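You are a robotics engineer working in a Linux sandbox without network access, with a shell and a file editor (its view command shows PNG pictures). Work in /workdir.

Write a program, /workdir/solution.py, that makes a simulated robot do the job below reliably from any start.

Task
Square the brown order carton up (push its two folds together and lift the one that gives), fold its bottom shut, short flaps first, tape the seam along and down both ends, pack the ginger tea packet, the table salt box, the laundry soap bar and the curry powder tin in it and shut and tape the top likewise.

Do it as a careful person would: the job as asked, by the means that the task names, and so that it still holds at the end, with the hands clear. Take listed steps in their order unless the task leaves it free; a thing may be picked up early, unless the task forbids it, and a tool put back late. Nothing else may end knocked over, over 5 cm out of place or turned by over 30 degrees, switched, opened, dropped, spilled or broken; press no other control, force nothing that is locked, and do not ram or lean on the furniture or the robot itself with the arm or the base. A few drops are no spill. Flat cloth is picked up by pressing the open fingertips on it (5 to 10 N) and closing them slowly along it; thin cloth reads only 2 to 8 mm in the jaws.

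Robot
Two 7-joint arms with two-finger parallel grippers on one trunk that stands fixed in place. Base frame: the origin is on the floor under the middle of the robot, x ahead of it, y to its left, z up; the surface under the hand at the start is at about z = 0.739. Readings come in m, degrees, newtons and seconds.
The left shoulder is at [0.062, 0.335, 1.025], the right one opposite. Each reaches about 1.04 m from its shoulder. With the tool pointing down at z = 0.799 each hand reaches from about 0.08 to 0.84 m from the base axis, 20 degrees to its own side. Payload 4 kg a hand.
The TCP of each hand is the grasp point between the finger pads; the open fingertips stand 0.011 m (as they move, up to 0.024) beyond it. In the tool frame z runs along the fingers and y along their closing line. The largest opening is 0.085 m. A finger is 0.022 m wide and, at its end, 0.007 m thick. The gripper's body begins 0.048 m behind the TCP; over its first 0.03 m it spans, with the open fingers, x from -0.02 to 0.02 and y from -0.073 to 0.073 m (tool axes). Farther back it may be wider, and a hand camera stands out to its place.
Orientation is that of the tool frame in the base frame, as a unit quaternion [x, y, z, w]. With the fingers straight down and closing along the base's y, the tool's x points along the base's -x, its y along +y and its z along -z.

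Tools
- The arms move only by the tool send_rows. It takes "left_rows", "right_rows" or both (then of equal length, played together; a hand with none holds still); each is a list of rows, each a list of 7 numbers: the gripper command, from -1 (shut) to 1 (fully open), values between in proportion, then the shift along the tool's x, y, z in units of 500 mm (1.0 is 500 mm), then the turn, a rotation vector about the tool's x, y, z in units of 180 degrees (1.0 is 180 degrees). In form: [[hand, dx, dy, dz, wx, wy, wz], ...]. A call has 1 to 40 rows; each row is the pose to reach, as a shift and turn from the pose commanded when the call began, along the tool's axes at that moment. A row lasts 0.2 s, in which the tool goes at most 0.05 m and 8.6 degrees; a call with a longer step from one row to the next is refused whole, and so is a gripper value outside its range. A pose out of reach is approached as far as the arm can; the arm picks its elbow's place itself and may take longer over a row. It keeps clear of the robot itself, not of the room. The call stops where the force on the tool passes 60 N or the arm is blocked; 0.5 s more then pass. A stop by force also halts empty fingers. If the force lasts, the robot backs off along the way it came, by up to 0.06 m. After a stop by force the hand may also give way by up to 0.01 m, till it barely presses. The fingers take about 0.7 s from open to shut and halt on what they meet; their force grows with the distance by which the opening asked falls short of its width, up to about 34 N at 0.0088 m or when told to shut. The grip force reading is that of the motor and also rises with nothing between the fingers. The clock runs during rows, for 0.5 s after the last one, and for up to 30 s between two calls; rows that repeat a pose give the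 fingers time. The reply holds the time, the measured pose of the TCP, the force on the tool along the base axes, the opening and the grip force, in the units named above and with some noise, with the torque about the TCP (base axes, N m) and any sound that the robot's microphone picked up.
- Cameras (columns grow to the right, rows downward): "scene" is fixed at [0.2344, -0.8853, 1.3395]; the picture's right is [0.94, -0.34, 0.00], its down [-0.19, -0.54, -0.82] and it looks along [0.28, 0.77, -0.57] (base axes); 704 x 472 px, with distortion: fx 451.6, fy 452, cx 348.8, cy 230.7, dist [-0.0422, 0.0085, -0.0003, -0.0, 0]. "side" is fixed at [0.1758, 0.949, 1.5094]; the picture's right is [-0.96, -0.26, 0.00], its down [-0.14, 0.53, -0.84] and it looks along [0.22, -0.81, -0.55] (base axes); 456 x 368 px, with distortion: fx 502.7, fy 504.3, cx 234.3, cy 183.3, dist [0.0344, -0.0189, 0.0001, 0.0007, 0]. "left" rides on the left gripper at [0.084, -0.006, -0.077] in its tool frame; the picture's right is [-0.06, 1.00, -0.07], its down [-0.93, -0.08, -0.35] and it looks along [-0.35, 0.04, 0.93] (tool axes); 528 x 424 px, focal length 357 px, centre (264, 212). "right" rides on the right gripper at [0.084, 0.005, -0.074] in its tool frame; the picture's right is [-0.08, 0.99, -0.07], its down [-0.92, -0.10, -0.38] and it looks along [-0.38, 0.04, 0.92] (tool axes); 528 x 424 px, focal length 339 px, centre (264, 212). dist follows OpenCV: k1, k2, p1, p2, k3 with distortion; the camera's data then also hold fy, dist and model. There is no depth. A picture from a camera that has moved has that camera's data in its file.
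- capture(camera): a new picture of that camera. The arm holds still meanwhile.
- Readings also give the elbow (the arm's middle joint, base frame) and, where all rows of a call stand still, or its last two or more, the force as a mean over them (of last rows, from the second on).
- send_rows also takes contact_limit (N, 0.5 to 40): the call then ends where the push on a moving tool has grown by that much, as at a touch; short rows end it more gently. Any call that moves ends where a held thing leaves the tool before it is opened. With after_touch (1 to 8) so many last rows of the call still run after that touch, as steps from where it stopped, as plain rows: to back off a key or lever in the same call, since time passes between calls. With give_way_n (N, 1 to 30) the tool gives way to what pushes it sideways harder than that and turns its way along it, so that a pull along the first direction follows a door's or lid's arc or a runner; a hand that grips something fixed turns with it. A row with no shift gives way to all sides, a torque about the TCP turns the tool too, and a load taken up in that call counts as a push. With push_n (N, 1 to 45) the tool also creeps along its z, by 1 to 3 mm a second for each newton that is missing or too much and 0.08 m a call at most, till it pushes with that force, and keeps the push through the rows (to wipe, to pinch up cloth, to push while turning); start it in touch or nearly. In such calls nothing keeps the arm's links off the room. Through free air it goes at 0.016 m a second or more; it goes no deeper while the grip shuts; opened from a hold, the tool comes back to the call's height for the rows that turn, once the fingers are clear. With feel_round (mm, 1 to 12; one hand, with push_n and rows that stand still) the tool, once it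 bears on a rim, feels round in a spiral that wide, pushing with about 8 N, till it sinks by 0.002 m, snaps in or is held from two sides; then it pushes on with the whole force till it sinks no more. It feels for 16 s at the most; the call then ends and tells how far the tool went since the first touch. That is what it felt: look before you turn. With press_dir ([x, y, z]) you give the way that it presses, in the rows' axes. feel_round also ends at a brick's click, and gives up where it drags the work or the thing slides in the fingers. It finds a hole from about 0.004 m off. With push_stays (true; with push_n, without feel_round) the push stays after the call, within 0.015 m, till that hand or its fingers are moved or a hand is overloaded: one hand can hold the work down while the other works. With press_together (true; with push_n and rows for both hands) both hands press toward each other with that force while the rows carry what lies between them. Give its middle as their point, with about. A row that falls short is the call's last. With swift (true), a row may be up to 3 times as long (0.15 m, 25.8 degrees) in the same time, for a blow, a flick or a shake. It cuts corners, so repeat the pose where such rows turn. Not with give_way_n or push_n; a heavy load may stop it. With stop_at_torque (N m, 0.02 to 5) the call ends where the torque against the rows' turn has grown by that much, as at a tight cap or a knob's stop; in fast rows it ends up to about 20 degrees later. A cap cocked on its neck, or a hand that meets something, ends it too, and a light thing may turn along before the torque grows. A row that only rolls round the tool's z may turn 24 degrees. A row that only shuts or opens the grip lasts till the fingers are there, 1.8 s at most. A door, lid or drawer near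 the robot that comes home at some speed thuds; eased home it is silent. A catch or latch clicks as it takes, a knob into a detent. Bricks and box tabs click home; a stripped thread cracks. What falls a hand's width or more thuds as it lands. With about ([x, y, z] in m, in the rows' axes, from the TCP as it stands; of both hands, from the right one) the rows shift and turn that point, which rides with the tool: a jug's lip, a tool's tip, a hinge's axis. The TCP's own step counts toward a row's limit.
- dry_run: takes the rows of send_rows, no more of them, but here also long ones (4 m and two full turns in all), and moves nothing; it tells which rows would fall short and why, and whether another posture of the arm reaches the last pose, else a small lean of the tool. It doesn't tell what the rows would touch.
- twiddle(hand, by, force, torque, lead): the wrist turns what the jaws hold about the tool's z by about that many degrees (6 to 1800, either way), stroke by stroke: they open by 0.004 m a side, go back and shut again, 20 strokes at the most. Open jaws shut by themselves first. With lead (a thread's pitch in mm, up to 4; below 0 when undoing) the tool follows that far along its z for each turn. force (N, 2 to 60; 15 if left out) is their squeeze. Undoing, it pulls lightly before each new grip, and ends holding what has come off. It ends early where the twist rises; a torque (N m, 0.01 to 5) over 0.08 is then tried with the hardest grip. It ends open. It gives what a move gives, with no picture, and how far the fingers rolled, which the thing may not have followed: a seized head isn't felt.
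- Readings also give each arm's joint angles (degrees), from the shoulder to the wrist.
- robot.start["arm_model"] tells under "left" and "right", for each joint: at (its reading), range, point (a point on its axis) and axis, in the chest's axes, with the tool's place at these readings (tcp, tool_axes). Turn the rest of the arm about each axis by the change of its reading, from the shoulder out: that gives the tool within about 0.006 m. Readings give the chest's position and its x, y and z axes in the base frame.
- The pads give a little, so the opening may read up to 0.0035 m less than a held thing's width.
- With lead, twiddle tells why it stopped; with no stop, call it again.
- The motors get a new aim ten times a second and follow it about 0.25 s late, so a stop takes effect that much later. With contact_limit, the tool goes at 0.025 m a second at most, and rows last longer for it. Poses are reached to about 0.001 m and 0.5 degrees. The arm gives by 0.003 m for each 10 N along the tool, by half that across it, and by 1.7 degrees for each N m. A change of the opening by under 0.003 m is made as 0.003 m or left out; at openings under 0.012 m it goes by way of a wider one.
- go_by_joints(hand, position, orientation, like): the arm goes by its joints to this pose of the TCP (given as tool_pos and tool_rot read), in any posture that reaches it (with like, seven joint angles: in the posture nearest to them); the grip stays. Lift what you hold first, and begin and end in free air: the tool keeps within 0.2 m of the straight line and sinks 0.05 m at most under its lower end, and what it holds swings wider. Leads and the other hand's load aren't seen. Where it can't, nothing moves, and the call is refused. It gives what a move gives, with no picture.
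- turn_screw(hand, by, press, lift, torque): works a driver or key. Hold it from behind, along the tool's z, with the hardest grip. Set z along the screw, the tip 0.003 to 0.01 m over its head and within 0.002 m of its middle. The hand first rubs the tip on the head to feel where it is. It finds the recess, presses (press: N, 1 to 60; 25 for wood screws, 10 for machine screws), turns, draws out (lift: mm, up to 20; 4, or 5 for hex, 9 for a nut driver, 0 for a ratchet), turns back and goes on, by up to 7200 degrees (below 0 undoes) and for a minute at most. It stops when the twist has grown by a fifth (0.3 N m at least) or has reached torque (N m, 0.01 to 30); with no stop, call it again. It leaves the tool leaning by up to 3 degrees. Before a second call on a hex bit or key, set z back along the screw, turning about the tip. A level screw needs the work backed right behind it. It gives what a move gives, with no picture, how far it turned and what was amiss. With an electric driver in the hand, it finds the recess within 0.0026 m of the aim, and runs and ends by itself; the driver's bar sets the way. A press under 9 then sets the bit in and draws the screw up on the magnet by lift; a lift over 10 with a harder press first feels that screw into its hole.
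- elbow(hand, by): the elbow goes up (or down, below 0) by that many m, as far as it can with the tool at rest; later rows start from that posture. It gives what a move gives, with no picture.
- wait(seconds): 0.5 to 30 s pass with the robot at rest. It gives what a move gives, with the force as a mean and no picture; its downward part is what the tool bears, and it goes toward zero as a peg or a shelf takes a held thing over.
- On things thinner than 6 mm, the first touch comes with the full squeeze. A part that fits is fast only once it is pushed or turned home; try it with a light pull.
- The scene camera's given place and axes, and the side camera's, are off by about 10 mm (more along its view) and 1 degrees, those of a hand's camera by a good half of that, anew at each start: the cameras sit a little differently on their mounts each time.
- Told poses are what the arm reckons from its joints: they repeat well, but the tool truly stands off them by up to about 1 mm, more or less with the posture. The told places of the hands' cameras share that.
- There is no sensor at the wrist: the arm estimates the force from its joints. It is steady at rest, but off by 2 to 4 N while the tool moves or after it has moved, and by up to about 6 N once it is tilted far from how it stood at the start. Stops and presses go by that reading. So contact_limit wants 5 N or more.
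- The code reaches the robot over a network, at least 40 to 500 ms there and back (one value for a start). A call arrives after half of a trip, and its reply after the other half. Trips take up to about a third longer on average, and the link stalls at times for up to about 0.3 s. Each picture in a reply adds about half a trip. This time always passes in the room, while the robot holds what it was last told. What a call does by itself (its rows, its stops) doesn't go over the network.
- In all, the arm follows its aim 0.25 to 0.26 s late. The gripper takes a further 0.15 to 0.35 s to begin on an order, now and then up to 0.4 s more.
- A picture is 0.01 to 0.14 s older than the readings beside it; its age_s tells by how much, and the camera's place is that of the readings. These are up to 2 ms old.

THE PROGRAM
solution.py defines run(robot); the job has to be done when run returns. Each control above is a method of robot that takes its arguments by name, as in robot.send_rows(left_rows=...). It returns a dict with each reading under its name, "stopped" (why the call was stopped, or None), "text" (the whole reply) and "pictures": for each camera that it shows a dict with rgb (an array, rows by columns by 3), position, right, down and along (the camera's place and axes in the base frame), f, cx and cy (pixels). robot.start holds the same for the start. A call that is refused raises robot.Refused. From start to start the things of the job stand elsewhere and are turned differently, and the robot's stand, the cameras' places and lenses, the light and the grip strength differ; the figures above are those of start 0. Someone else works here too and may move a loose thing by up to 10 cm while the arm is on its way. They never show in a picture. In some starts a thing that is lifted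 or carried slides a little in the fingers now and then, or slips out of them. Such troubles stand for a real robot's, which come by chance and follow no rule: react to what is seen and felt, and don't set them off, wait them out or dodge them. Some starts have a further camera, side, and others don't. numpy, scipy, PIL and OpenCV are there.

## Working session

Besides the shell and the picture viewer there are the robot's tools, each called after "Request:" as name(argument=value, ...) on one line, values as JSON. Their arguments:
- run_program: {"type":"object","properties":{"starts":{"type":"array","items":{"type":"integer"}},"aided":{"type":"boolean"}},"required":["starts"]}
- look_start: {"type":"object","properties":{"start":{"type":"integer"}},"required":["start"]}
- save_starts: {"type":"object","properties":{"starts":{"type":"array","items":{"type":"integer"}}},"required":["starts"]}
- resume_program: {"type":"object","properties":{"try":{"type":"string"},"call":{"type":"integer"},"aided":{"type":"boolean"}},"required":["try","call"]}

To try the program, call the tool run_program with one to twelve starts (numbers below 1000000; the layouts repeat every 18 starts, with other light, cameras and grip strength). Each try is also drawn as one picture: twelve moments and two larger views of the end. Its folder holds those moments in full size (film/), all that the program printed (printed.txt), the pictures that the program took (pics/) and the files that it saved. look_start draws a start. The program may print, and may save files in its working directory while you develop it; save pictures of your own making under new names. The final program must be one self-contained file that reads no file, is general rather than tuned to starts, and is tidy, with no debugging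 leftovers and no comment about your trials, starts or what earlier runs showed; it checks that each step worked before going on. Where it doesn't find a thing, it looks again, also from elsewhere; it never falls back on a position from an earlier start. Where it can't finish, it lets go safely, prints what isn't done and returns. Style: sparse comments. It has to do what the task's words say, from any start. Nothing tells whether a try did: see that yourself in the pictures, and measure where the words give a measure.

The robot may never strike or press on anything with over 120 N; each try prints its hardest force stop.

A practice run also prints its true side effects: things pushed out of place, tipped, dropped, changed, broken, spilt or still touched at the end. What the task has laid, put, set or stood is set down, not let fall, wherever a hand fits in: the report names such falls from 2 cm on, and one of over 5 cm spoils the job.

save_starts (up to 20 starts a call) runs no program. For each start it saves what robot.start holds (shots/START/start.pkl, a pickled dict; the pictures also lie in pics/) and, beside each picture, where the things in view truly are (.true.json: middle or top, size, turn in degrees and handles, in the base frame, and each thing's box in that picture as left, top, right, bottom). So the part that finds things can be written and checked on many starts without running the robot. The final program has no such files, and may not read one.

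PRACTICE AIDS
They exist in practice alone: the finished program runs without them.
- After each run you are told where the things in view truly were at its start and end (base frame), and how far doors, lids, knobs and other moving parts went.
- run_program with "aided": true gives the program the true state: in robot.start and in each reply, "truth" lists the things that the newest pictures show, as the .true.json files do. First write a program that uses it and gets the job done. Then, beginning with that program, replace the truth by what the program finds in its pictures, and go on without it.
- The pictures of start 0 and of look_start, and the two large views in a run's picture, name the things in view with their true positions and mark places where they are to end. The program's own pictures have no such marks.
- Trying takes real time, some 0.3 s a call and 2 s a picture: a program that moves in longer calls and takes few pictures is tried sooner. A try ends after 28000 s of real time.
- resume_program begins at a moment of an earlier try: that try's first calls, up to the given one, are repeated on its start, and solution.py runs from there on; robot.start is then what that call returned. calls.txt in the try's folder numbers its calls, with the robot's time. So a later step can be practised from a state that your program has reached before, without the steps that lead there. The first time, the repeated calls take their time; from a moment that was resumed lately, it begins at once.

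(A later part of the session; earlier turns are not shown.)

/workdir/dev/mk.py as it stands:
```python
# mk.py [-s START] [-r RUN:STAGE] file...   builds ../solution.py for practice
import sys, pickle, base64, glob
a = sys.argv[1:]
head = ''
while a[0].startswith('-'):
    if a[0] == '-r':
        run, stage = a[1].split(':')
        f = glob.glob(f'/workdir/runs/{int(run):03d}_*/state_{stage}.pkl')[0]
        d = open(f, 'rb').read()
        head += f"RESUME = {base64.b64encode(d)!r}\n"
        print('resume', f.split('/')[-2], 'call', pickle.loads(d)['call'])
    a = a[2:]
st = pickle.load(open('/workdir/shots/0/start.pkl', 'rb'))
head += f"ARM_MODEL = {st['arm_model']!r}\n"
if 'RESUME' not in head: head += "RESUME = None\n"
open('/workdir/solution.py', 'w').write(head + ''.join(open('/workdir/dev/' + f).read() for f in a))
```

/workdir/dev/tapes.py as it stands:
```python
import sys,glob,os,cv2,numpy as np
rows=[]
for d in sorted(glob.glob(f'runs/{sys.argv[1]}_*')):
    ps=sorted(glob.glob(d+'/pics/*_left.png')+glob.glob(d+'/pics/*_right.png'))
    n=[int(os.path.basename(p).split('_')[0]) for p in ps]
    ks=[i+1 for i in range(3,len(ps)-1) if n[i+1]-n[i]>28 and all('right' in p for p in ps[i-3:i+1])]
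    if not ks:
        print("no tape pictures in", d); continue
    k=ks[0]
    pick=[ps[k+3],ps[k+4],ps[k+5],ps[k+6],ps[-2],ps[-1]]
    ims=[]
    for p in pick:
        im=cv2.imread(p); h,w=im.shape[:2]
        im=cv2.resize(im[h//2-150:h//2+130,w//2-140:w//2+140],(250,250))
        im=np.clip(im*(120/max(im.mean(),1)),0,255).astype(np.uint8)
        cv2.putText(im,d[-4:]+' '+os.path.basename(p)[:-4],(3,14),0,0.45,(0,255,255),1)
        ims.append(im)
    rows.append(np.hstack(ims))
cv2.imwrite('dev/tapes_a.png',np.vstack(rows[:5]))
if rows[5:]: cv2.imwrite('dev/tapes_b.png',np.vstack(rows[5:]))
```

```bash
cd /workdir; python3 dev/tapes.py 096
```

```text
(no output)
```

View /workdir/dev/tapes_a.png

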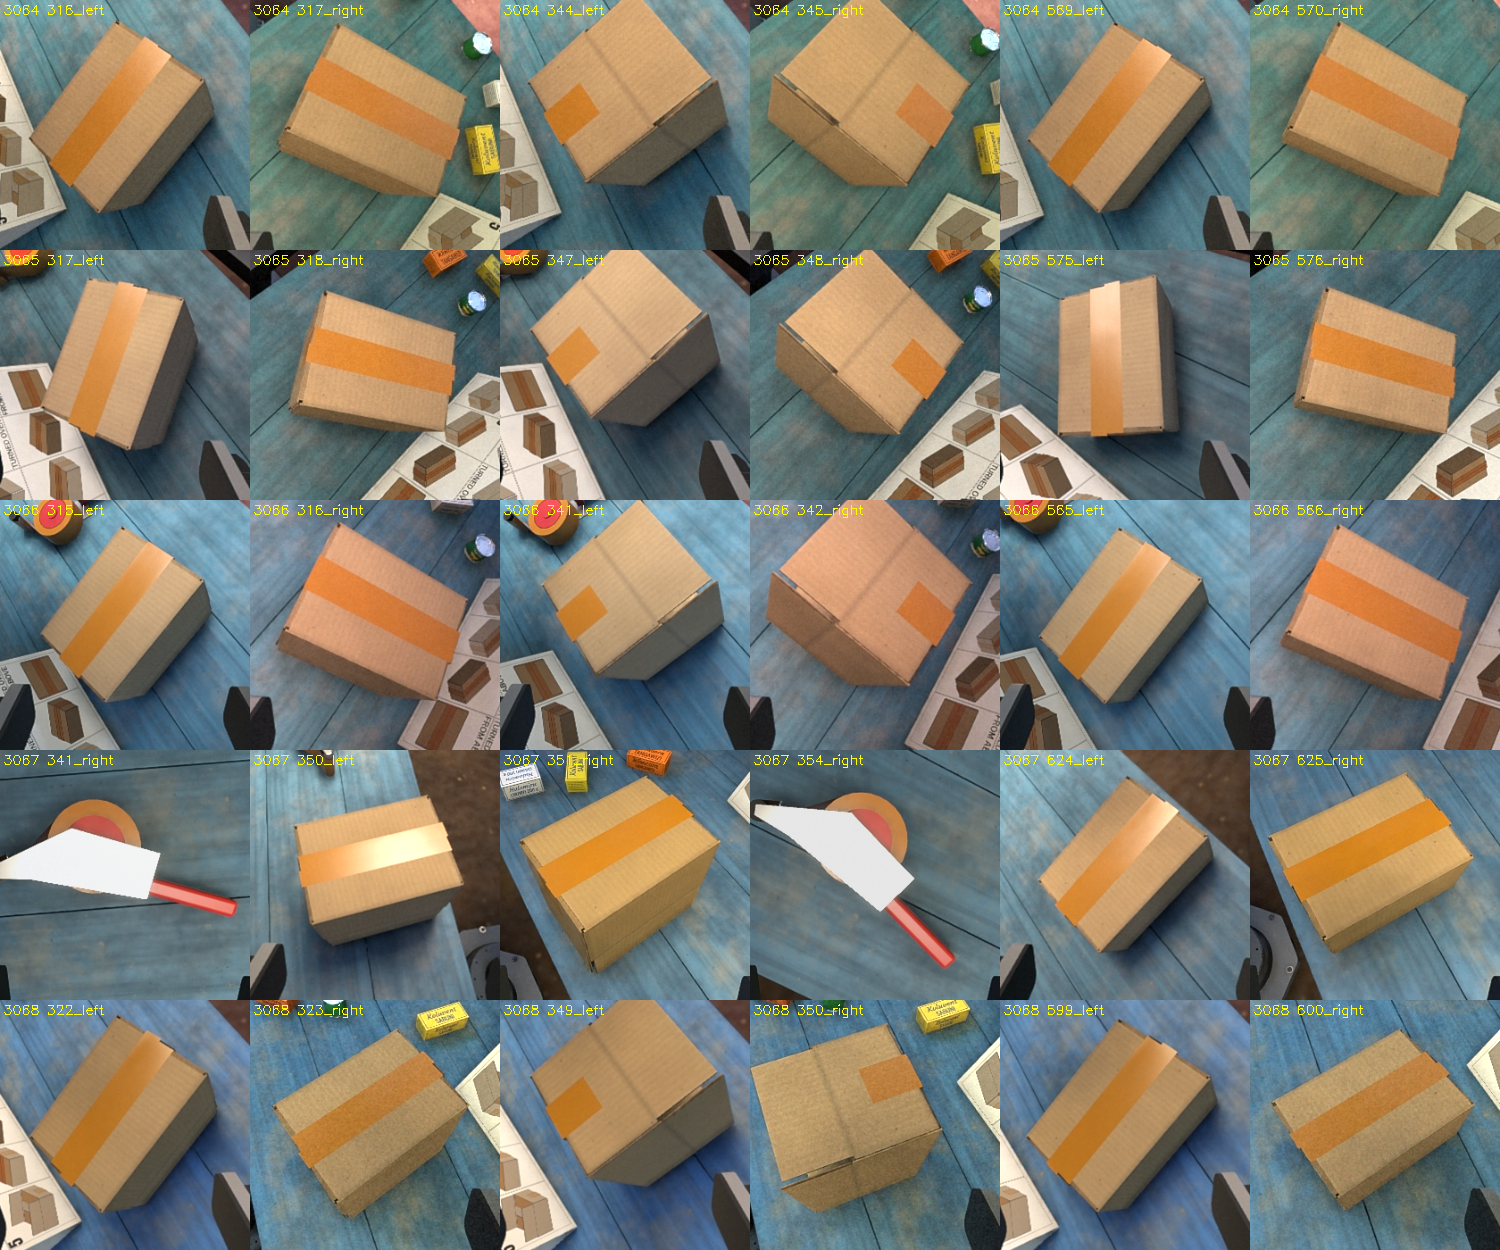

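View /workdir/dev/tapes_b.png

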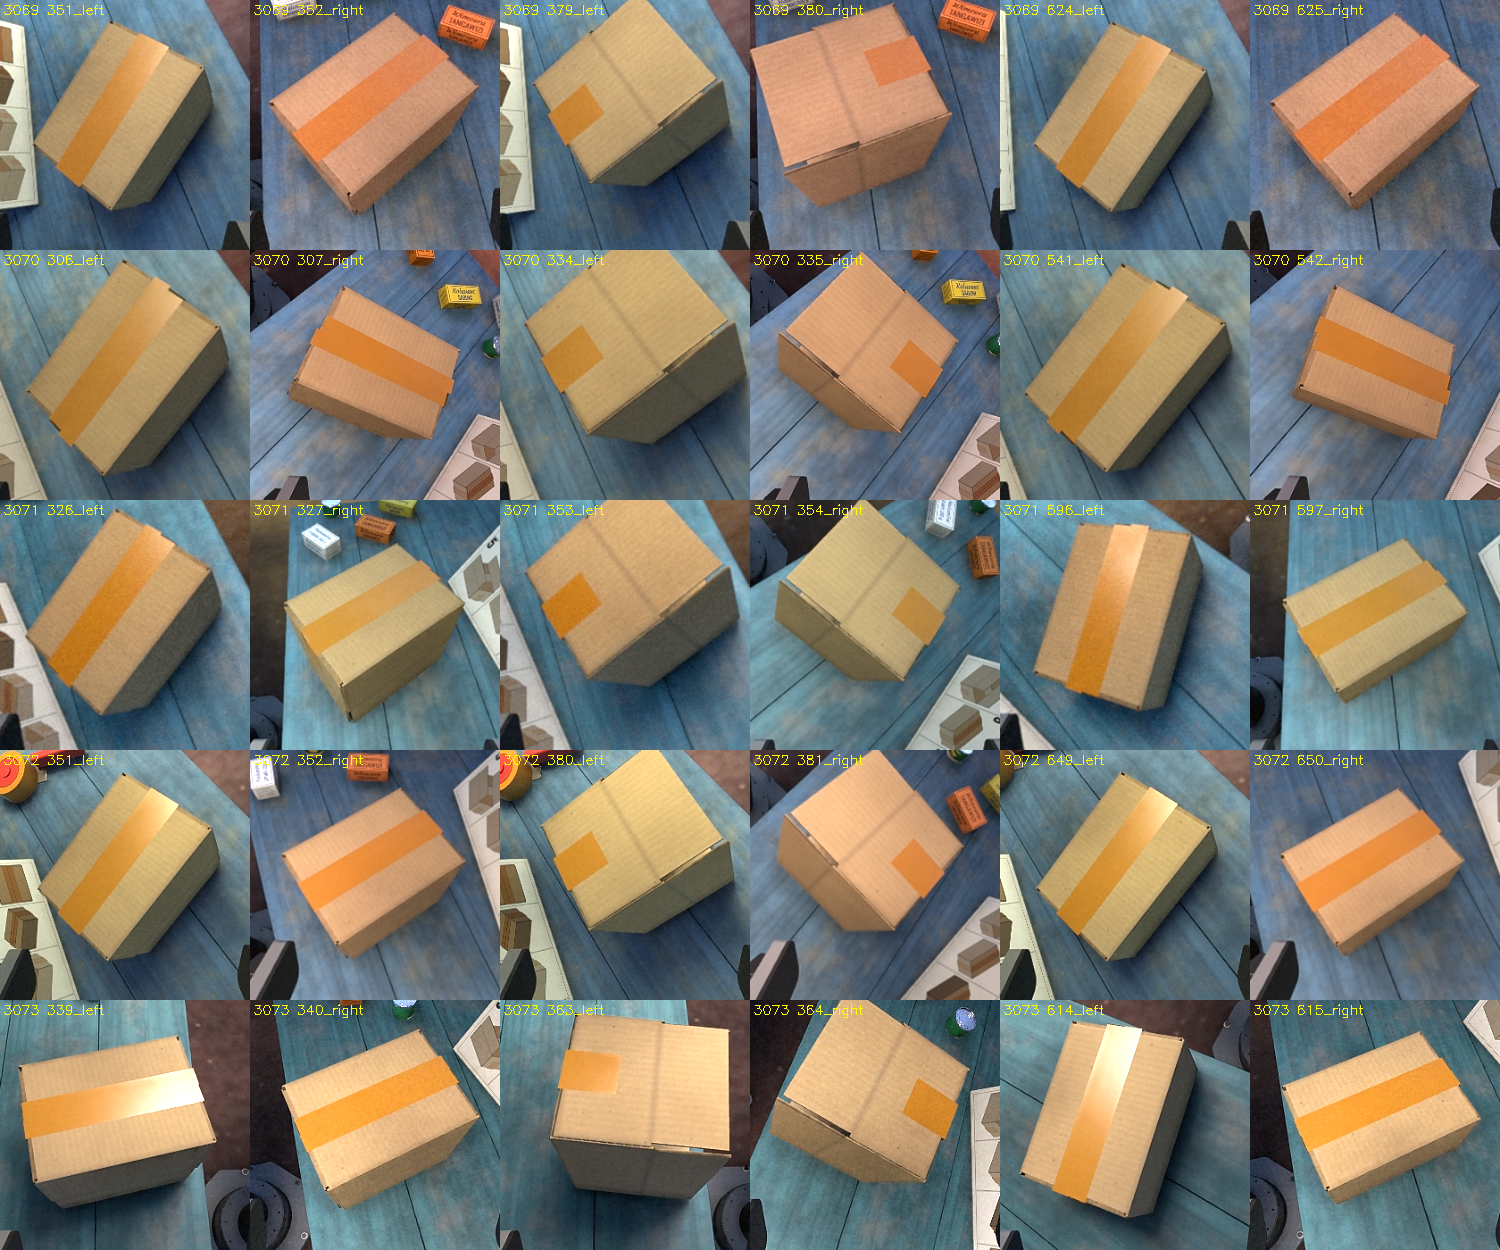

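```bash
cd /workdir && cmp solution.py keep/final_v5.py && echo same && wc -l src/*.py solution.py && diff -rq src keep/src_v5; cat mk.py | head -60
```

```text
same
   299 src/a_geo.py
   216 src/b_bot.py
   423 src/c_eyes.py
   768 src/d_job.py
  1706 solution.py
  3412 total
#!/usr/bin/env python3
# mk.py [-r RUN[:START]:STAGE] [-l LAST] [-w cam,stage,...] [-v] [-f] [extra files]   (-v real vision, -f final)
import sys, base64, glob
a = sys.argv[1:]
resume, last, watch, eyes, final, out = None, 99, [], 'src/c_eyes.py', False, 'solution.py'
while a and a[0].startswith('-'):
    k = a.pop(0)
    if k == '-r':
        run, stage = a.pop(0).split(':')
        f = glob.glob(f'/workdir/runs/{int(run.split("_")[0]):03d}_*{(run.split("_") + [""])[1]}/**/state_{stage}_*.pkl', recursive=True)[0]
        resume = base64.b64encode(__import__('zlib').compress(open(f, 'rb').read()))
        print('resume', f)
    if k == '-l': last = int(a.pop(0))
    if k == '-w': watch = a.pop(0).split(',')
    if k == '-s': eyes = 'dev/stub.py'
    if k == '-f': final, eyes = True, 'src/c_eyes.py'
    if k == '-o': out = a.pop(0)
s = ''.join(open('/workdir/' + f).read() for f in ['src/a_geo.py', 'src/b_bot.py', eyes, 'src/d_job.py'])
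if not final:
    s = s.replace("(offset - off) @ way", "(offset - off) @ way; print('   @', round(offset @ way * 1000), round((ROLLER_GIVE - lack) * 1000), 'R' * bot.heard.count('rip') or '-', round(off @ left * 1000), round(offset @ left * 1000))")
    src = s.split('\n')
    s += f'\nRESUME = {resume!r}\nLAST = {last}\nWATCH = {watch!r}\nSOURCE = {src!r} + [""] * 999\n' + open('/workdir/dev/hook.py').read()
    s += ''.join(open('/workdir/' + f).read() for f in a)
open('/workdir/' + out, 'w').write(s)
```

```bash
cd /workdir && cat src/d_job.py | head -520
```

```text
class Job:
    def __init__(self, robot):
        self.bot = Bot(robot)
        self.eyes = Eyes(self.bot)
        self.things = self.bot.things
        self.station = self.seam = self.gun_style = None
        self.gun_place = self.gun_seen = self.gun_bias = self.gun_hold = None
        self.pushes = 0
        self.taken = {}
        self.loose = list(GOODS)
        self.stacks = {1: [], -1: []}
        self.taped = [False, False]

    @property
    def carton(self):
        return self.things[CARTON]

    def steps(self):
        """What is to be done, how, and how to tell that it is done."""
        return [('find the things', self.survey, lambda: self.seam is not None),
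                ('move the goods aside', self.make_room, lambda: not self.in_the_way()),
                ('draw the carton in', self.draw_in, lambda: self.placed(2, X)),
                ('square the carton up', self.square, self.is_square),
                ('turn it bottom up', self.upend, lambda: self.carton.R[2, 2] < -0.5),
                ('line it up', self.line_up, lambda: self.placed(0, self.seam)),
                ('shut and tape the bottom', self.seal, self.sealed),
                ('put the tape gun aside', self.return_gun, self.gun_is_back),
                ('turn it upright', lambda: self.tumble(1), lambda: self.carton.R[2, 2] > 0.5),
                ('line it up again', self.line_up, lambda: self.placed(0, self.seam)),
                ('spread the top flaps', self.spread, lambda: self.carton.lean() < -25),
                ('pack the goods', self.pack, lambda: not self.loose),
                ('shut and tape the top', self.seal, self.sealed),
                ('put the tape gun back', self.return_gun, self.gun_is_back)]

    def achieve(self, action, done):
        upset = False
        for _ in range(2 * TRIES):
            if not upset and done():
                return
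            try:
                (self.withdraw if upset else action)()
                if self.seam is not None:
                    self.eyes.find(CARTON)
                if not upset:
                    self.bot.stops = 0
                upset = False
            except Trouble as trouble:
                print(f'Setback: {trouble}')
                upset = True
        require(not upset and done(), 'trying again did not help')

    def withdraw(self):
        """Takes the hands off the work and puts back what they hold."""
        bot = self.bot
        for h in HANDS[::-1]:
            p, R = bot.aim[h]
            if p[2] < bot.table + 0.24:
                bot.attempt({h: (p + (Z - R[:, 2]) * 0.045, R)}, pace=0.015)
        for h in HANDS:
            if bot.load[h]:
                self.put(*self.taken[h])
        self.eyes.park(*HANDS)

    def expect(self, *cartons):
        """The next look tells whether the carton has become one of these or is as it was."""
        self.things[CARTON], *self.eyes.otherwise = *cartons, self.carton

    def placed(self, axis, way):
        return (np.linalg.norm((self.carton.centre - self.station)[:2]) < 0.025
                and abs(self.carton.R[:, axis] @ way) > cos_sin(8)[0])

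    def is_square(self):
        return self.carton.corner > 76

    def sealed(self):
        return self.taped[self.carton.upper] and self.carton.lean() == 90

    def gun_is_back(self):
        return self.gun_place is None

    def survey(self):
        bot, eyes = self.bot, self.eyes
        self.things.pop(CARTON, None)
        eyes.look_round()
        flat = next(eyes.leads(CARTON), None)
        require(flat, f'the {CARTON} is not to be seen')
        self.things[CARTON] = flat
        (above, on), = bot.best(lambda *style: [[self.on_flat('left', *style, z) for z in (0.12, 0)]], *STANCES, jaw=SHUT)
        bot.travel([above, on], SHUT)
        self.level(self.feel(on, 0.02))
        bot.move(above)
        eyes.calibrate()
        eyes.look_round()
        eyes.find(CARTON, ['right'])
        for name in (LEAFLET, GUN):
            eyes.find(name, ['right'])
        eyes.park('right')
        for name in GOODS:
            eyes.find(name, ['left'])
        self.choose_station()

    def on_flat(self, h, lean, roll, height):
        """Shut fingertips over that hand's end of the flat carton."""
        out = self.carton.R[:, 0] * self.bot.arm[h].side
        return self.pressing(h, np.r_[(self.carton.centre + out * 0.13)[:2], self.bot.table + FLAT_TOP[h] + height], lean, roll)

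    def pressing(self, h, point, lean, roll):
        away = swung(X, Y, heading(point - self.bot.arm[h].shoulder))
        return {h: touching(frame(swung(-Z, away, lean), away) @ turn(Z, roll), point, Z)}

    def feel(self, step, doubt):
        """How much higher than expected the hand meets what lies under it."""
        bot, (h,) = self.bot, step
        bot.move(raised(step, doubt), pace=0.02, hold=2)
        require(bot.attempt(raised(step, -doubt - 0.004), pace=0.0015, contact_limit=7), 'the table is not to be felt')
        rise = bot.pose(h)[0][2] - step[h][0][2]
        bot.move(raised(step, rise + 0.005), hold=1)
        bot.settle(h, bot.aim[h])
        return rise

    def level(self, rise):
        self.bot.table += rise
        for thing in self.things.values():
            thing.centre = thing.centre + Z * rise

    def spots(self, edge, leaflet, gun):
        """Places on the table, and how much each lacks of that room to its edges, the leaflet and the tape gun."""
        grid = np.array([(x, y, self.bot.table + 0.02)
                         for x in np.arange(0.28, 0.76, 0.01) for y in np.arange(-0.4, 0.55, 0.01)])
        return grid, (np.maximum(0, edge + self.eyes.top.distance(grid))
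                      + np.maximum(0, leaflet - self.things[LEAFLET].distance(grid))
                      + np.maximum(0, gun - self.things[GUN].distance(grid)))

    def choose_station(self):
        """Settles where the carton is worked on, which way its seam runs, and how the tape gun is held."""
        bot = self.bot
        spots, lack = self.spots(0.14, 0.18, 0.27)
        off = np.linalg.norm(spots[:, :2] - HANDY, axis=1) / 0.1
        self.station = spots[(off ** 3 + (lack / 0.005) ** 2).argmin()]
        tops = [np.r_[self.station[:2], bot.table + height] for height in (0.105, 0.18)]
        gun = self.things[GUN]

        def strain(choice):
            seam, grasp = choice[0], gun_grasp(*choice[1])
            return (sum(bot.rate(wielded(sum(self.taping(top, seam), []), grasp), SHUT, (CARTON, *GOODS)) for top in tops)
                    + bot.rate({'right': carried(grasp, 0, gun.centre, gun.R)}, SHUT, (GUN, CARTON)))

        seams = [swung(X, Y, deg) for deg in range(170, 226, 5)]
        self.seam, self.gun_style = min(itertools.product(seams, GRASPS), key=strain)

    def crowding(self, name, points, room):
        """How much these points lack of that room to the work, the flat carton and the other goods."""
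        work = Box(self.station, np.eye(3), WORK_AREA)
        boxes = [work, self.carton] + [self.things[good] for good in GOODS if good != name]
        return sum(np.maximum(0, room - box.distance(points)) for box in boxes)

    def in_the_way(self):
        return [name for name in GOODS if self.crowding(name, self.things[name].spine(), 0.055).any()]

    def make_room(self):
        todo = self.in_the_way()
        while todo:
            name = self.easiest(todo)
            good = self.eyes.find(name, ['left'])
            spots, lack = self.spots(0.06, 0.13, 0.12)
            lack += self.crowding(name, spots, 0.1)
            spot = spots[(np.linalg.norm(spots - good.centre, axis=1) - spots[:, 1] * 0.5 + 100 * lack).argmin()]
            self.transfer(name, np.r_[spot[:2], self.bot.table], range(-180, 180, 45), 0.07)
            self.eyes.park('right')
            todo.remove(name)

    def draw_in(self):
        """Slides the flat carton under both hands' fingertips to the station."""
        bot, flat = self.bot, self.carton
        goal, yaw = np.r_[self.station[:2], flat.centre[2]], -heading(flat.R[:, 2])

        def motion(h, *style):
            def at(s, height):
                to = flat.centre + s * (goal - flat.centre)
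                return {h: carried(self.on_flat(h, *style, height)[h], flat.centre, to, turn(Z, yaw * s * s))}

            return [at(0, 0.1), at(0, 0.01)], [at(s, -DRAG) for s in np.linspace(0, 1, 9)], [at(1, 0.1)]

        phases = near, slide, leave = bot.each(motion, *STANCES, jaw=SHUT)
        bot.travel(sum(phases, []), SHUT)
        bot.move(near)
        bot.move(slide, pace=0.008, deg=3)
        bot.move(leave)
        self.things[CARTON] = flat.but(centre=goal, R=turn(Z, yaw) @ flat.R)

    def square(self):
        """The folds give only where the fingers' edges meet them at the height of the crease. Card springs back,
        so the corner is taken well past square."""
        bot, flat = self.bot, self.carton
        left, _, back = flat.R.T
        half, wall = HALF_LENGTH - SKIN, 2 * (HALF_WIDTH - SKIN)
        base = np.r_[flat.centre[:2], bot.table] + left * cos_sin(flat.corner)[0] * wall / 2
        rise = dict.fromkeys(HANDS, 0.0)

        def foot(corner):
            return base - left * np.interp(corner, [max(30, flat.corner), 90], [0, cos_sin(flat.corner)[0] * wall / 2])

        def at(tilt, camera, corner, squeeze=0.0, press=0.005, away=0.0):
            up = swung(Z, -back, tilt * min(1, (corner - 2) / 40))
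            R = frame(-swung(up, left, np.interp(corner, [30, 95], [6, 35])), left)
            prop = foot(corner) + left * (half + 2 * SKIN * cos_sin(corner)[1] - squeeze + away) + Z * (0.0016 + away)
            edge = foot(corner) - left * (half - squeeze) + Z * SKIN + swung(-left, Z, corner) * (wall - press)
            S = frame(-swung(up, -left, np.interp(corner, [30, 90], [10, 4])), back * camera)
            poses = touching(R, prop, left, Z), (edge - S @ [0, -np.sign(S[:, 1] @ left) * OPEN / 2, tip_length(OPEN)], S)
            return {h: shifted(pose, Z * rise[h]) for h, pose in zip(HANDS, poses)}

        def motion(*style):
            ready = at(*style, flat.corner, -0.012, 0)
            return ([raised(ready, 0.1)], [ready], [at(*style, flat.corner, 0.005, 0)],
                    [at(*style, 30, squeeze, 0) for squeeze in np.arange(0.006, 0.035, 0.004) if flat.corner < 20],
                    [at(*style, corner) for corner in range(45, 101, 5) if corner > flat.corner],
                    [at(*style, 100, away=0.15)], [at(*style, corner, away=0.15) for corner in range(104, 134, 4)],
                    [at(*style, corner, 0, 0.002, 0.15) for corner in range(124, 75, -8)] + [at(*style, 74, 0, -0.06, 0.15)])

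        jaw, styles = {'left': 0, 'right': OPEN}, ((0, -12, 12, 24), (1, -1))
        phases = bot.best(motion, *styles, jaw=jaw)
        bot.travel(sum(phases, []), jaw)
        self.eyes.confirm(CARTON, HANDS)
        if flat.corner < 20:
            felt = [self.feel(raised(only(h, phases[1])[0], -OFF_TABLE[h]), 0.006) for h in HANDS]
            self.level(np.mean(felt))
            rise.update(zip(HANDS, felt + np.array([0.5, 1]) * (0, 0.002, -0.002)[self.pushes % 3]))
            self.pushes += 1
        above, ready, touch, pushes, lift, leave, crease, ease = bot.best(motion, *styles, jaw=jaw)
        bot.move(ready, pace=0.015)
        self.expect(*(flat.but(centre=foot(corner) + swung(-left, Z, corner) * wall / 2 + Z * 2 * SKIN, corner=corner)
                      for corner in (84, 60, 35)))
        bot.move(touch, pace=0.003, hold=1)
        for push in pushes:
            bot.move(push, pace=0.01, hold=2)
            if sum((bot.pose(h)[0] - pushes[0][h][0]) @ swung(left, -Z, 12) * bot.arm[h].side for h in HANDS) < 0.015:
                break
            if push is pushes[-1] or bot.force('left') @ left > 38:
                bot.move(touch + ready + above, pace=0.01)
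                raise Trouble('the folds do not give')
        bot.move(lift, pace=0.01)
        bot.move(leave)
        bot.move(crease, pace=0.012, hold=14)
        bot.move(ease)

    def upend(self):
        self.achieve(self.square, self.is_square)
        self.tumble(0)

    def tumble(self, axis):
        """Clamps the carton between both hands and gives it a quarter turn about one of its level axes."""
        bot, carton = self.bot, self.carton
        side = carton.R[:, axis] * np.sign(carton.R[1, axis])
        ahead = np.cross(side, Z)
        yaw = turn(Z, 90 - heading(side))
        after = carton.but(R=yaw @ turn(side, 90) @ carton.R, corner=90)
        corners = after.panels().reshape(-1, 3)

        def place(roll, lift):
            R = yaw @ turn(side, roll)
            return np.r_[self.station[:2], bot.table + lift - (corners @ (R @ carton.R)[2]).min()], R

        def motion(h, roll, slope):
            n, up = side * bot.arm[h].side, swung(Z, ahead, roll)

            def clamp(apart, to=carton.centre, R=np.eye(3)):
                pose = touching(frame(-swung(n, up, slope), -up), carton.centre + n * (half + apart), n, gap=OPEN)
                return {h: carried(pose, carton.centre, to, R)}

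            return ([raised(clamp(0.04), 0.06), clamp(0.03)], [clamp(-CLAMP)],
                    [raised(clamp(-CLAMP), 0.025)] + [clamp(-CLAMP, *place(r, 0.025)) for r in range(0, 91, 10)],
                    [clamp(apart, *place(90, 0.001)) for apart in (-CLAMP, 0.02)], [clamp(0.045, *place(90, 0.06))])

        half = (HALF_LENGTH, HALF_WIDTH)[axis] + SKIN
        phases = near, close, carry, release, leave = bot.each(motion, range(-70, 1, 10), (15, 25, 40, 55), jaw=WIDE)
        bot.travel(sum(phases, []), WIDE)
        bot.move(near)
        bot.move(close, pace=0.005, hold=2)
        self.expect(after.but(centre=place(90, 0)[0]), *(carton.sheared(corner) for corner in (60, 35) if axis == 0))
        why = bot.attempt(carry, pace=0.015, deg=5)
        if why:
            bot.move(carry[:1] + close + near[::-1], pace=0.01, deg=5)
            raise Trouble(why)
        bot.move(release, pace=0.005)
        bot.move(leave)

    def line_up(self):
        """Pinches both short flaps and turns the carton, held square, till its seam runs the way the tape will."""
        bot, carton = self.bot, self.carton
        end = carton.R[:, 0] * np.sign(carton.R[:, 0] @ (Y - self.seam))
        wall = carton.R @ swung(-X, Y, carton.corner)
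        skew, yaw = wrap(heading(carton.R[:, 1]) - heading(wall)), wrap(heading(-self.seam) - heading(end))
        goal = np.r_[self.station[:2], carton.centre[2]]
        jaw = dict.fromkeys(HANDS, 0.035)

        def motion(h, camera, lean):
            def at(s):
                R = turn(Z, s * (yaw + skew)) @ frame(-swung(Z, wall, lean), wall * camera)
                out = turn(Z, s * yaw) @ end * bot.arm[h].side
                tip = carton.centre + s * (goal - carton.centre) + out * HALF_LENGTH + Z * (SHORT_HINGE + FLAP - 0.028)
                return {h: (tip - R[:, 2] * tip_length(0), R)}

            return ([raised(at(0), 0.06), at(0)], [raised(at(s), 0.006) for s in np.linspace(0, 1, 13)] + [at(1)],
                    [raised(at(1), 0.06)])

        phases = near, carry, leave = bot.each(motion, (1, -1), range(-30, 31, 15), jaw=jaw)
        bot.travel(sum(phases, []), jaw)
        bot.move(near, pace=0.015, contact_limit=BUMP)
        bot.grip(**SHUT)
        self.expect(carton.but(centre=goal, R=turn(Z, yaw) @ carton.R, corner=90))
        try:
            require(all(bot.gap(h) > 0.002 for h in HANDS), 'the fingers missed a flap')
            bot.move(carry, pace=0.015, deg=5)
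        finally:
            bot.grip(**jaw)
        bot.move(leave)

    def stance(self):
        """The way that the tape runs along the standing carton, and the way to the robot's left across it."""
        seam = self.carton.R[:, 0] * np.sign(self.carton.R[:, 0] @ self.seam)
        return seam, np.cross(seam, Z)

    def seal(self):
        self.taped[self.carton.upper] = False
        self.achieve(self.return_gun, self.gun_is_back)
        if self.carton.lean() < 25:
            self.fold_short_flaps()
        self.fold_long_flaps()
        self.tape()
        self.taped[self.carton.upper] = True
        self.put(*self.taken['right'])

    def fold_short_flaps(self):
        """Ends with the open right hand holding both of them down."""
        bot, carton = self.bot, self.carton
        seam, left = self.stance()

        def short(R, out, fold, reach, aside, **fingers):
            hinge = carton.centre + out * HALF_LENGTH + Z * SHORT_HINGE + aside
            return on_flap(R, hinge, out, fold, reach, **fingers)

        def motion(camera, lean, slant, veer):
            spanning = frame(-swung(Z, -left, lean), -left * camera)
            outer = -np.sign(spanning[:, 1] @ seam)
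            leaning = frame(-swung(Z, swung(seam, left, veer), slant), seam)

            def at(near, far):
                return {'left': short(leaning, seam, near, np.interp(near, [0, 55], [0.055, 0.03]), -left * 0.03),
                        'right': short(spanning, -seam, far, 0.058, -left * 0.02, gap=OPEN, finger=outer)}

            folding = [at(max(fold, 1.5 * fold), min(fold, 44)) for fold in range(-16, 65, 8)]
            closing = [at(96, fold) for fold in range(54, 95, 10)]
            gone = {**closing[-1], 'left': shifted(closing[-1]['left'], leaning[:, 2] * -0.12)}
            return [raised(at(-25, -25), 0.07), at(-25, -25)], folding, closing, [gone]

        jaw = {'left': 0, 'right': OPEN}
        phases = near, folding, closing, gone = bot.best(motion, (1, -1), (0, 8), (25, 35), (20, 35, 55), jaw=jaw)
        bot.travel(sum(phases, []), jaw)
        bot.move(near)
        self.eyes.otherwise = [carton.folded(60, 0)]
        bot.move(folding, pace=0.012, hold=2)
        bot.insist('left', folding[-1])
        bot.move(only('right', closing), pace=0.012, hold=2)
        bot.insist('right', closing[-1])
        bot.attempt(only('left', gone))
        bot.insist('right', closing[-1])
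        require(within(bot.pose('right'), closing[-1]['right'], 0.007), 'the short flaps do not go down')

    def fold_long_flaps(self):
        """Ends with the left hand on the seam, holding both of them down."""
        bot, carton = self.bot, self.carton
        seam, left = self.stance()

        def motion(h, lean, cant, camera):
            out = left * bot.arm[h].side
            hinge = carton.centre + out * HALF_WIDTH + Z * LONG_HINGE
            R = frame(-swung(swung(Z, out, lean), -seam, cant), swung(out, -Z, lean) * camera)
            folding = [on_flap(R, hinge, out, -8, 0.055)]
            start = shifted(folding[0], out * 0.077 - Z * 0.011)
            for fold in range(0, 91, 10):
                # Bearing down on the flap's edge, rather than pushing its face, keeps the carton from tipping.
                on_edge = fold < 90 - lean
                reach = np.interp(fold, [0, 10, 60, 90], [FLAP, 0.072, 0.072, 0.065]) - (0 if on_edge else 0.015)
                point = hinge + swung(Z, -out, fold) * reach + swung(out, Z, fold) * SKIN
                folding.append((point - R @ [camera * (-0.004 if on_edge else 0.011), 0, tip_length(0)], R))
            phases = [shifted(start, Z * 0.06), start], folding + [shifted(folding[-1], -Z * HOLD_DOWN)]
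            return [[{**bot.aim, h: pose} for pose in phase] for phase in phases]

        self.eyes.otherwise = [carton.folded(70, 5), carton.folded(90, 50)]
        for h in HANDS:
            phases = bot.best(motion, [h], (25, 35, 45), (0, 8, 16), (1, -1), jaw={h: 0})
            near, folding = (only(h, phase) for phase in phases)
            bot.travel(near + folding, SHUT)
            bot.move(near)
            bot.move(folding, pace=0.012, hold=8)
            if h == 'left':
                bot.move({'right': shifted(bot.aim['right'], Z * 0.11)}, pace=0.015)
            require(abs(bot.pose(h)[0][2] - folding[-2][h][0][2]) < 0.007, f'the {h} flap does not lie down')

        hold = self.taping(carton.top(), seam)[0][0]['left']
        bot.move([{'left': shifted(bot.aim['left'], Z * 0.005)}, {'left': shifted(hold, Z * (HOLD_DOWN + 0.001))},
                  {'left': hold}], pace=0.006, deg=4, hold=2)
        bot.move({'right': shifted(bot.aim['right'], Z * 0.08 - left * 0.05)}, pace=0.015)
        self.things[CARTON] = carton.folded(90, 90)

    def taping(self, top, seam, last_tilt=55):
        """The left hand holds the flaps down; the gun's roller goes up one end, along, and down the other."""
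        left = np.cross(seam, Z)
        R = frame(-swung(Z, left, 25), left)
        edge = left * -0.011 * cos_sin(25)[0] - Z * HOLD_DOWN
        on_seam = touching(R, top + seam * 0.05 + left * 0.004 + edge, Z)
        beside = touching(R, top + seam * 0.02 + left * 0.064 + edge, Z)
        end = HALF_LENGTH + SKIN
        wall, lid = ROLLER_RADIUS - WALL_PRESS, ROLLER_RADIUS - TOP_PRESS

        def at(hold, s, z, tilt):
            return {'left': hold, 'right': (top + seam * s + Z * z, frame(-left, -swung(Z, seam, tilt)))}

        depths, sag = (-0.01, -0.027, -TAB), 0.005
        marks = [(s, lid, np.interp(s, [-0.085, 0.104], [5, 55])) for s in np.linspace(-0.098, 0.104, 10)]
        return ([at(on_seam, -end - 0.035, 0.04, 5), at(on_seam, -end - 0.024, -TAB, 5)],
                [at(on_seam, -end - wall, z, 5) for z in depths[::-1]],
                [at(on_seam, s, 0.022, 5) for s in (-end - ROLLER_RADIUS, marks[0][0])],
                [at(on_seam, *mark) for mark in marks[:2]],
                [at(pose, *marks[1]) for pose in (shifted(on_seam, Z * 0.025), shifted(beside, Z * 0.025), beside)],
                [at(beside, *mark) for mark in marks[2:]],
                [at(beside, end + s, z, last_tilt) for s, z in ((-0.004, 0.02), (0.02, 0.02), (0.02, depths[0] + sag))],
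                [at(beside, end + wall, z + sag, last_tilt) for z in depths],
                [at(beside, end + wall, sag - TAB, tilt) for tilt in range(last_tilt - 8, 26, -5)])

    def last_tilt(self, top, seam):
        """The more squarely the gun points at the near end, the less it pries at a weak grip, but that takes room."""
        def fits(tilt):
            poses = by_hand(wielded(sum(self.taping(top, seam, tilt)[-3:], []), self.gun_hold))['right']
            butts = np.array([gun.centre + gun.R @ BUTT for gun in (held_gun(pose, self.gun_hold) for pose in poses)])
            return arm.plan(poses)[0] < 260 and np.linalg.norm((butts - arm.shoulder)[:, :2], axis=1).min() > 0.11

        arm = self.bot.arm['right']
        return next(filter(fits, (75, 70, 65, 60) if self.bot.last['right_grip_force'] < 28 else ()), 55)

    def tape(self):
        bot, eyes = self.bot, self.eyes
        eyes.otherwise = []
        carton = eyes.find(CARTON, ['right'])
        eyes.otherwise = [carton.folded(90, 50)]
        seam, left = self.stance()
        phases = self.taping(carton.top(), seam)
        gun = eyes.find(GUN, ['right'])
        require(within(bot.pose('left'), phases[0][0]['left'], 0.04), 'the flaps are no longer held')
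        self.take_gun(gun)
        for _ in range(2):
            if self.droop() > 9:
                self.straighten_gun()
            bot.travel(only('right', wielded(sum(phases, []), self.gun_hold)), skip=(GUN,))
            self.check_gun()
        try:
            self.roll_tape(*self.taping(carton.top(), seam, self.last_tilt(carton.top(), seam)))
        finally:
            reached = self.roller() - carton.top()
            for away in (seam * np.sign(reached @ seam) * 0.035 + Z * 0.005, Z * (0.105 - reached[2])):
                bot.attempt({'right': shifted(bot.aim['right'], away)}, pace=0.015)
            bot.attempt({'left': shifted(bot.aim['left'], Z * 0.08 + left * 0.05)}, pace=0.015)

    def return_gun(self):
        gun, place = self.eyes.find(GUN, ['right']), self.gun_place
        if within((gun.centre, gun.R), (place.centre, place.R), 0.02):
            self.gun_place = None
        elif on_edge(gun):
            self.tip_gun(gun)
        elif self.cramp(gun) > 1:
            self.drag_gun(gun)
        elif gun.R[2, 2] < 0:
            self.flip_gun(gun)
        else:
            self.take_gun(gun)
            self.put(*self.taken['right'])

    def tip_gun(self, gun):
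        """Takes a gun that came down on its edge by the rim of its roll and leans it over, at best onto its plate."""
        bot, roll, nose = self.bot, gun.centre + gun.R @ ROLL, np.cross(Z, gun.R[:, 2])

        def leaning(side, camera, slant, tilt):
            way, R = gun.R[:, 2] * side, frame(swung(-Z, nose, slant), nose * camera)
            take, pivot = (roll - R[:, 2] * ROLL_RADIUS, R), np.r_[(roll + way * gun.half[2])[:2], bot.table]
            poses = [carried(take, pivot, pivot, turn(nose, deg * side)) for deg in range(0, tilt + 1, 10)]
            leave = [shifted(poses[-1], way * 0.06 + Z * z) for z in (0, 0.1)]
            return [{'right': pose} for pose in [shifted(take, Z * 0.09)] + poses + leave]

        def cost(style):
            side, *_, tilt = style
            brink = max(0, 0.04 + self.eyes.top.distance(roll + gun.R[:, 2] * side * 0.08))
            return bot.rate(leaning(*style), WIDE, (GUN,)) + 150 * side - 5 * tilt + 2e4 * brink

        styles = itertools.product((-1, 1), (1, -1), range(-40, 41, 20), (40, 50, 60))
        _, *lean, out, up = leaning(*bot.ordered(styles, cost)[0])
        self.seize(GUN, lean[0], OPEN, 0, [(0, 0, ROLL_RADIUS, ROLL_RADIUS)])
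        bot.move(lean, pace=0.01, deg=4)
        self.let_go(out, 0.005, OPEN)
        bot.move(up)

    def room_round(self, gun, points, shift=0):
        return np.min([self.things[name].distance(gun.centre + points @ gun.R.T + shift) for name in (CARTON, LEAFLET)], 0)

    def cramp(self, gun):
        """Over 1 where the right hand lacks the room or the reach to take up a gun that lies so."""
        take = {'right': carried(gun_grasp(*self.gun_style), 0, gun.centre, gun.R)}
        ways = [self.hoisting(gun, 0.25, camera, 15) for camera in (1, -1)] if gun.R[2, 2] < 0 else [[take]]
        strain = min(self.bot.rate([raised(way[0], 0.09)] + way, {'right': 0.05}, (GUN,)) for way in ways)
        return max(0, 0.11 - self.room_round(gun, [BUTT, HANDLE]).min()) / 0.035 + max(0, strain - 200) / 100

    def drag_gun(self, gun):
        """Slides a fallen gun under the fingertips, to where the hand gets at its handle."""
        bot, body = self.bot, np.array(GUN_SPHERES)
        hub = np.r_[(gun.centre + gun.R @ ROLL)[:2], bot.table + GUN_SIZE[2]]

        def hampered(shift):
            rubs = sum(np.maximum(0, body[:, 3] - self.room_round(gun, body[:, :3], shift * s)).max() for s in (0.2, 0.4, 0.7))
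            brink, moved = max(0, 0.08 + self.eyes.top.distance(hub + shift)), gun.but(centre=gun.centre + shift)
```

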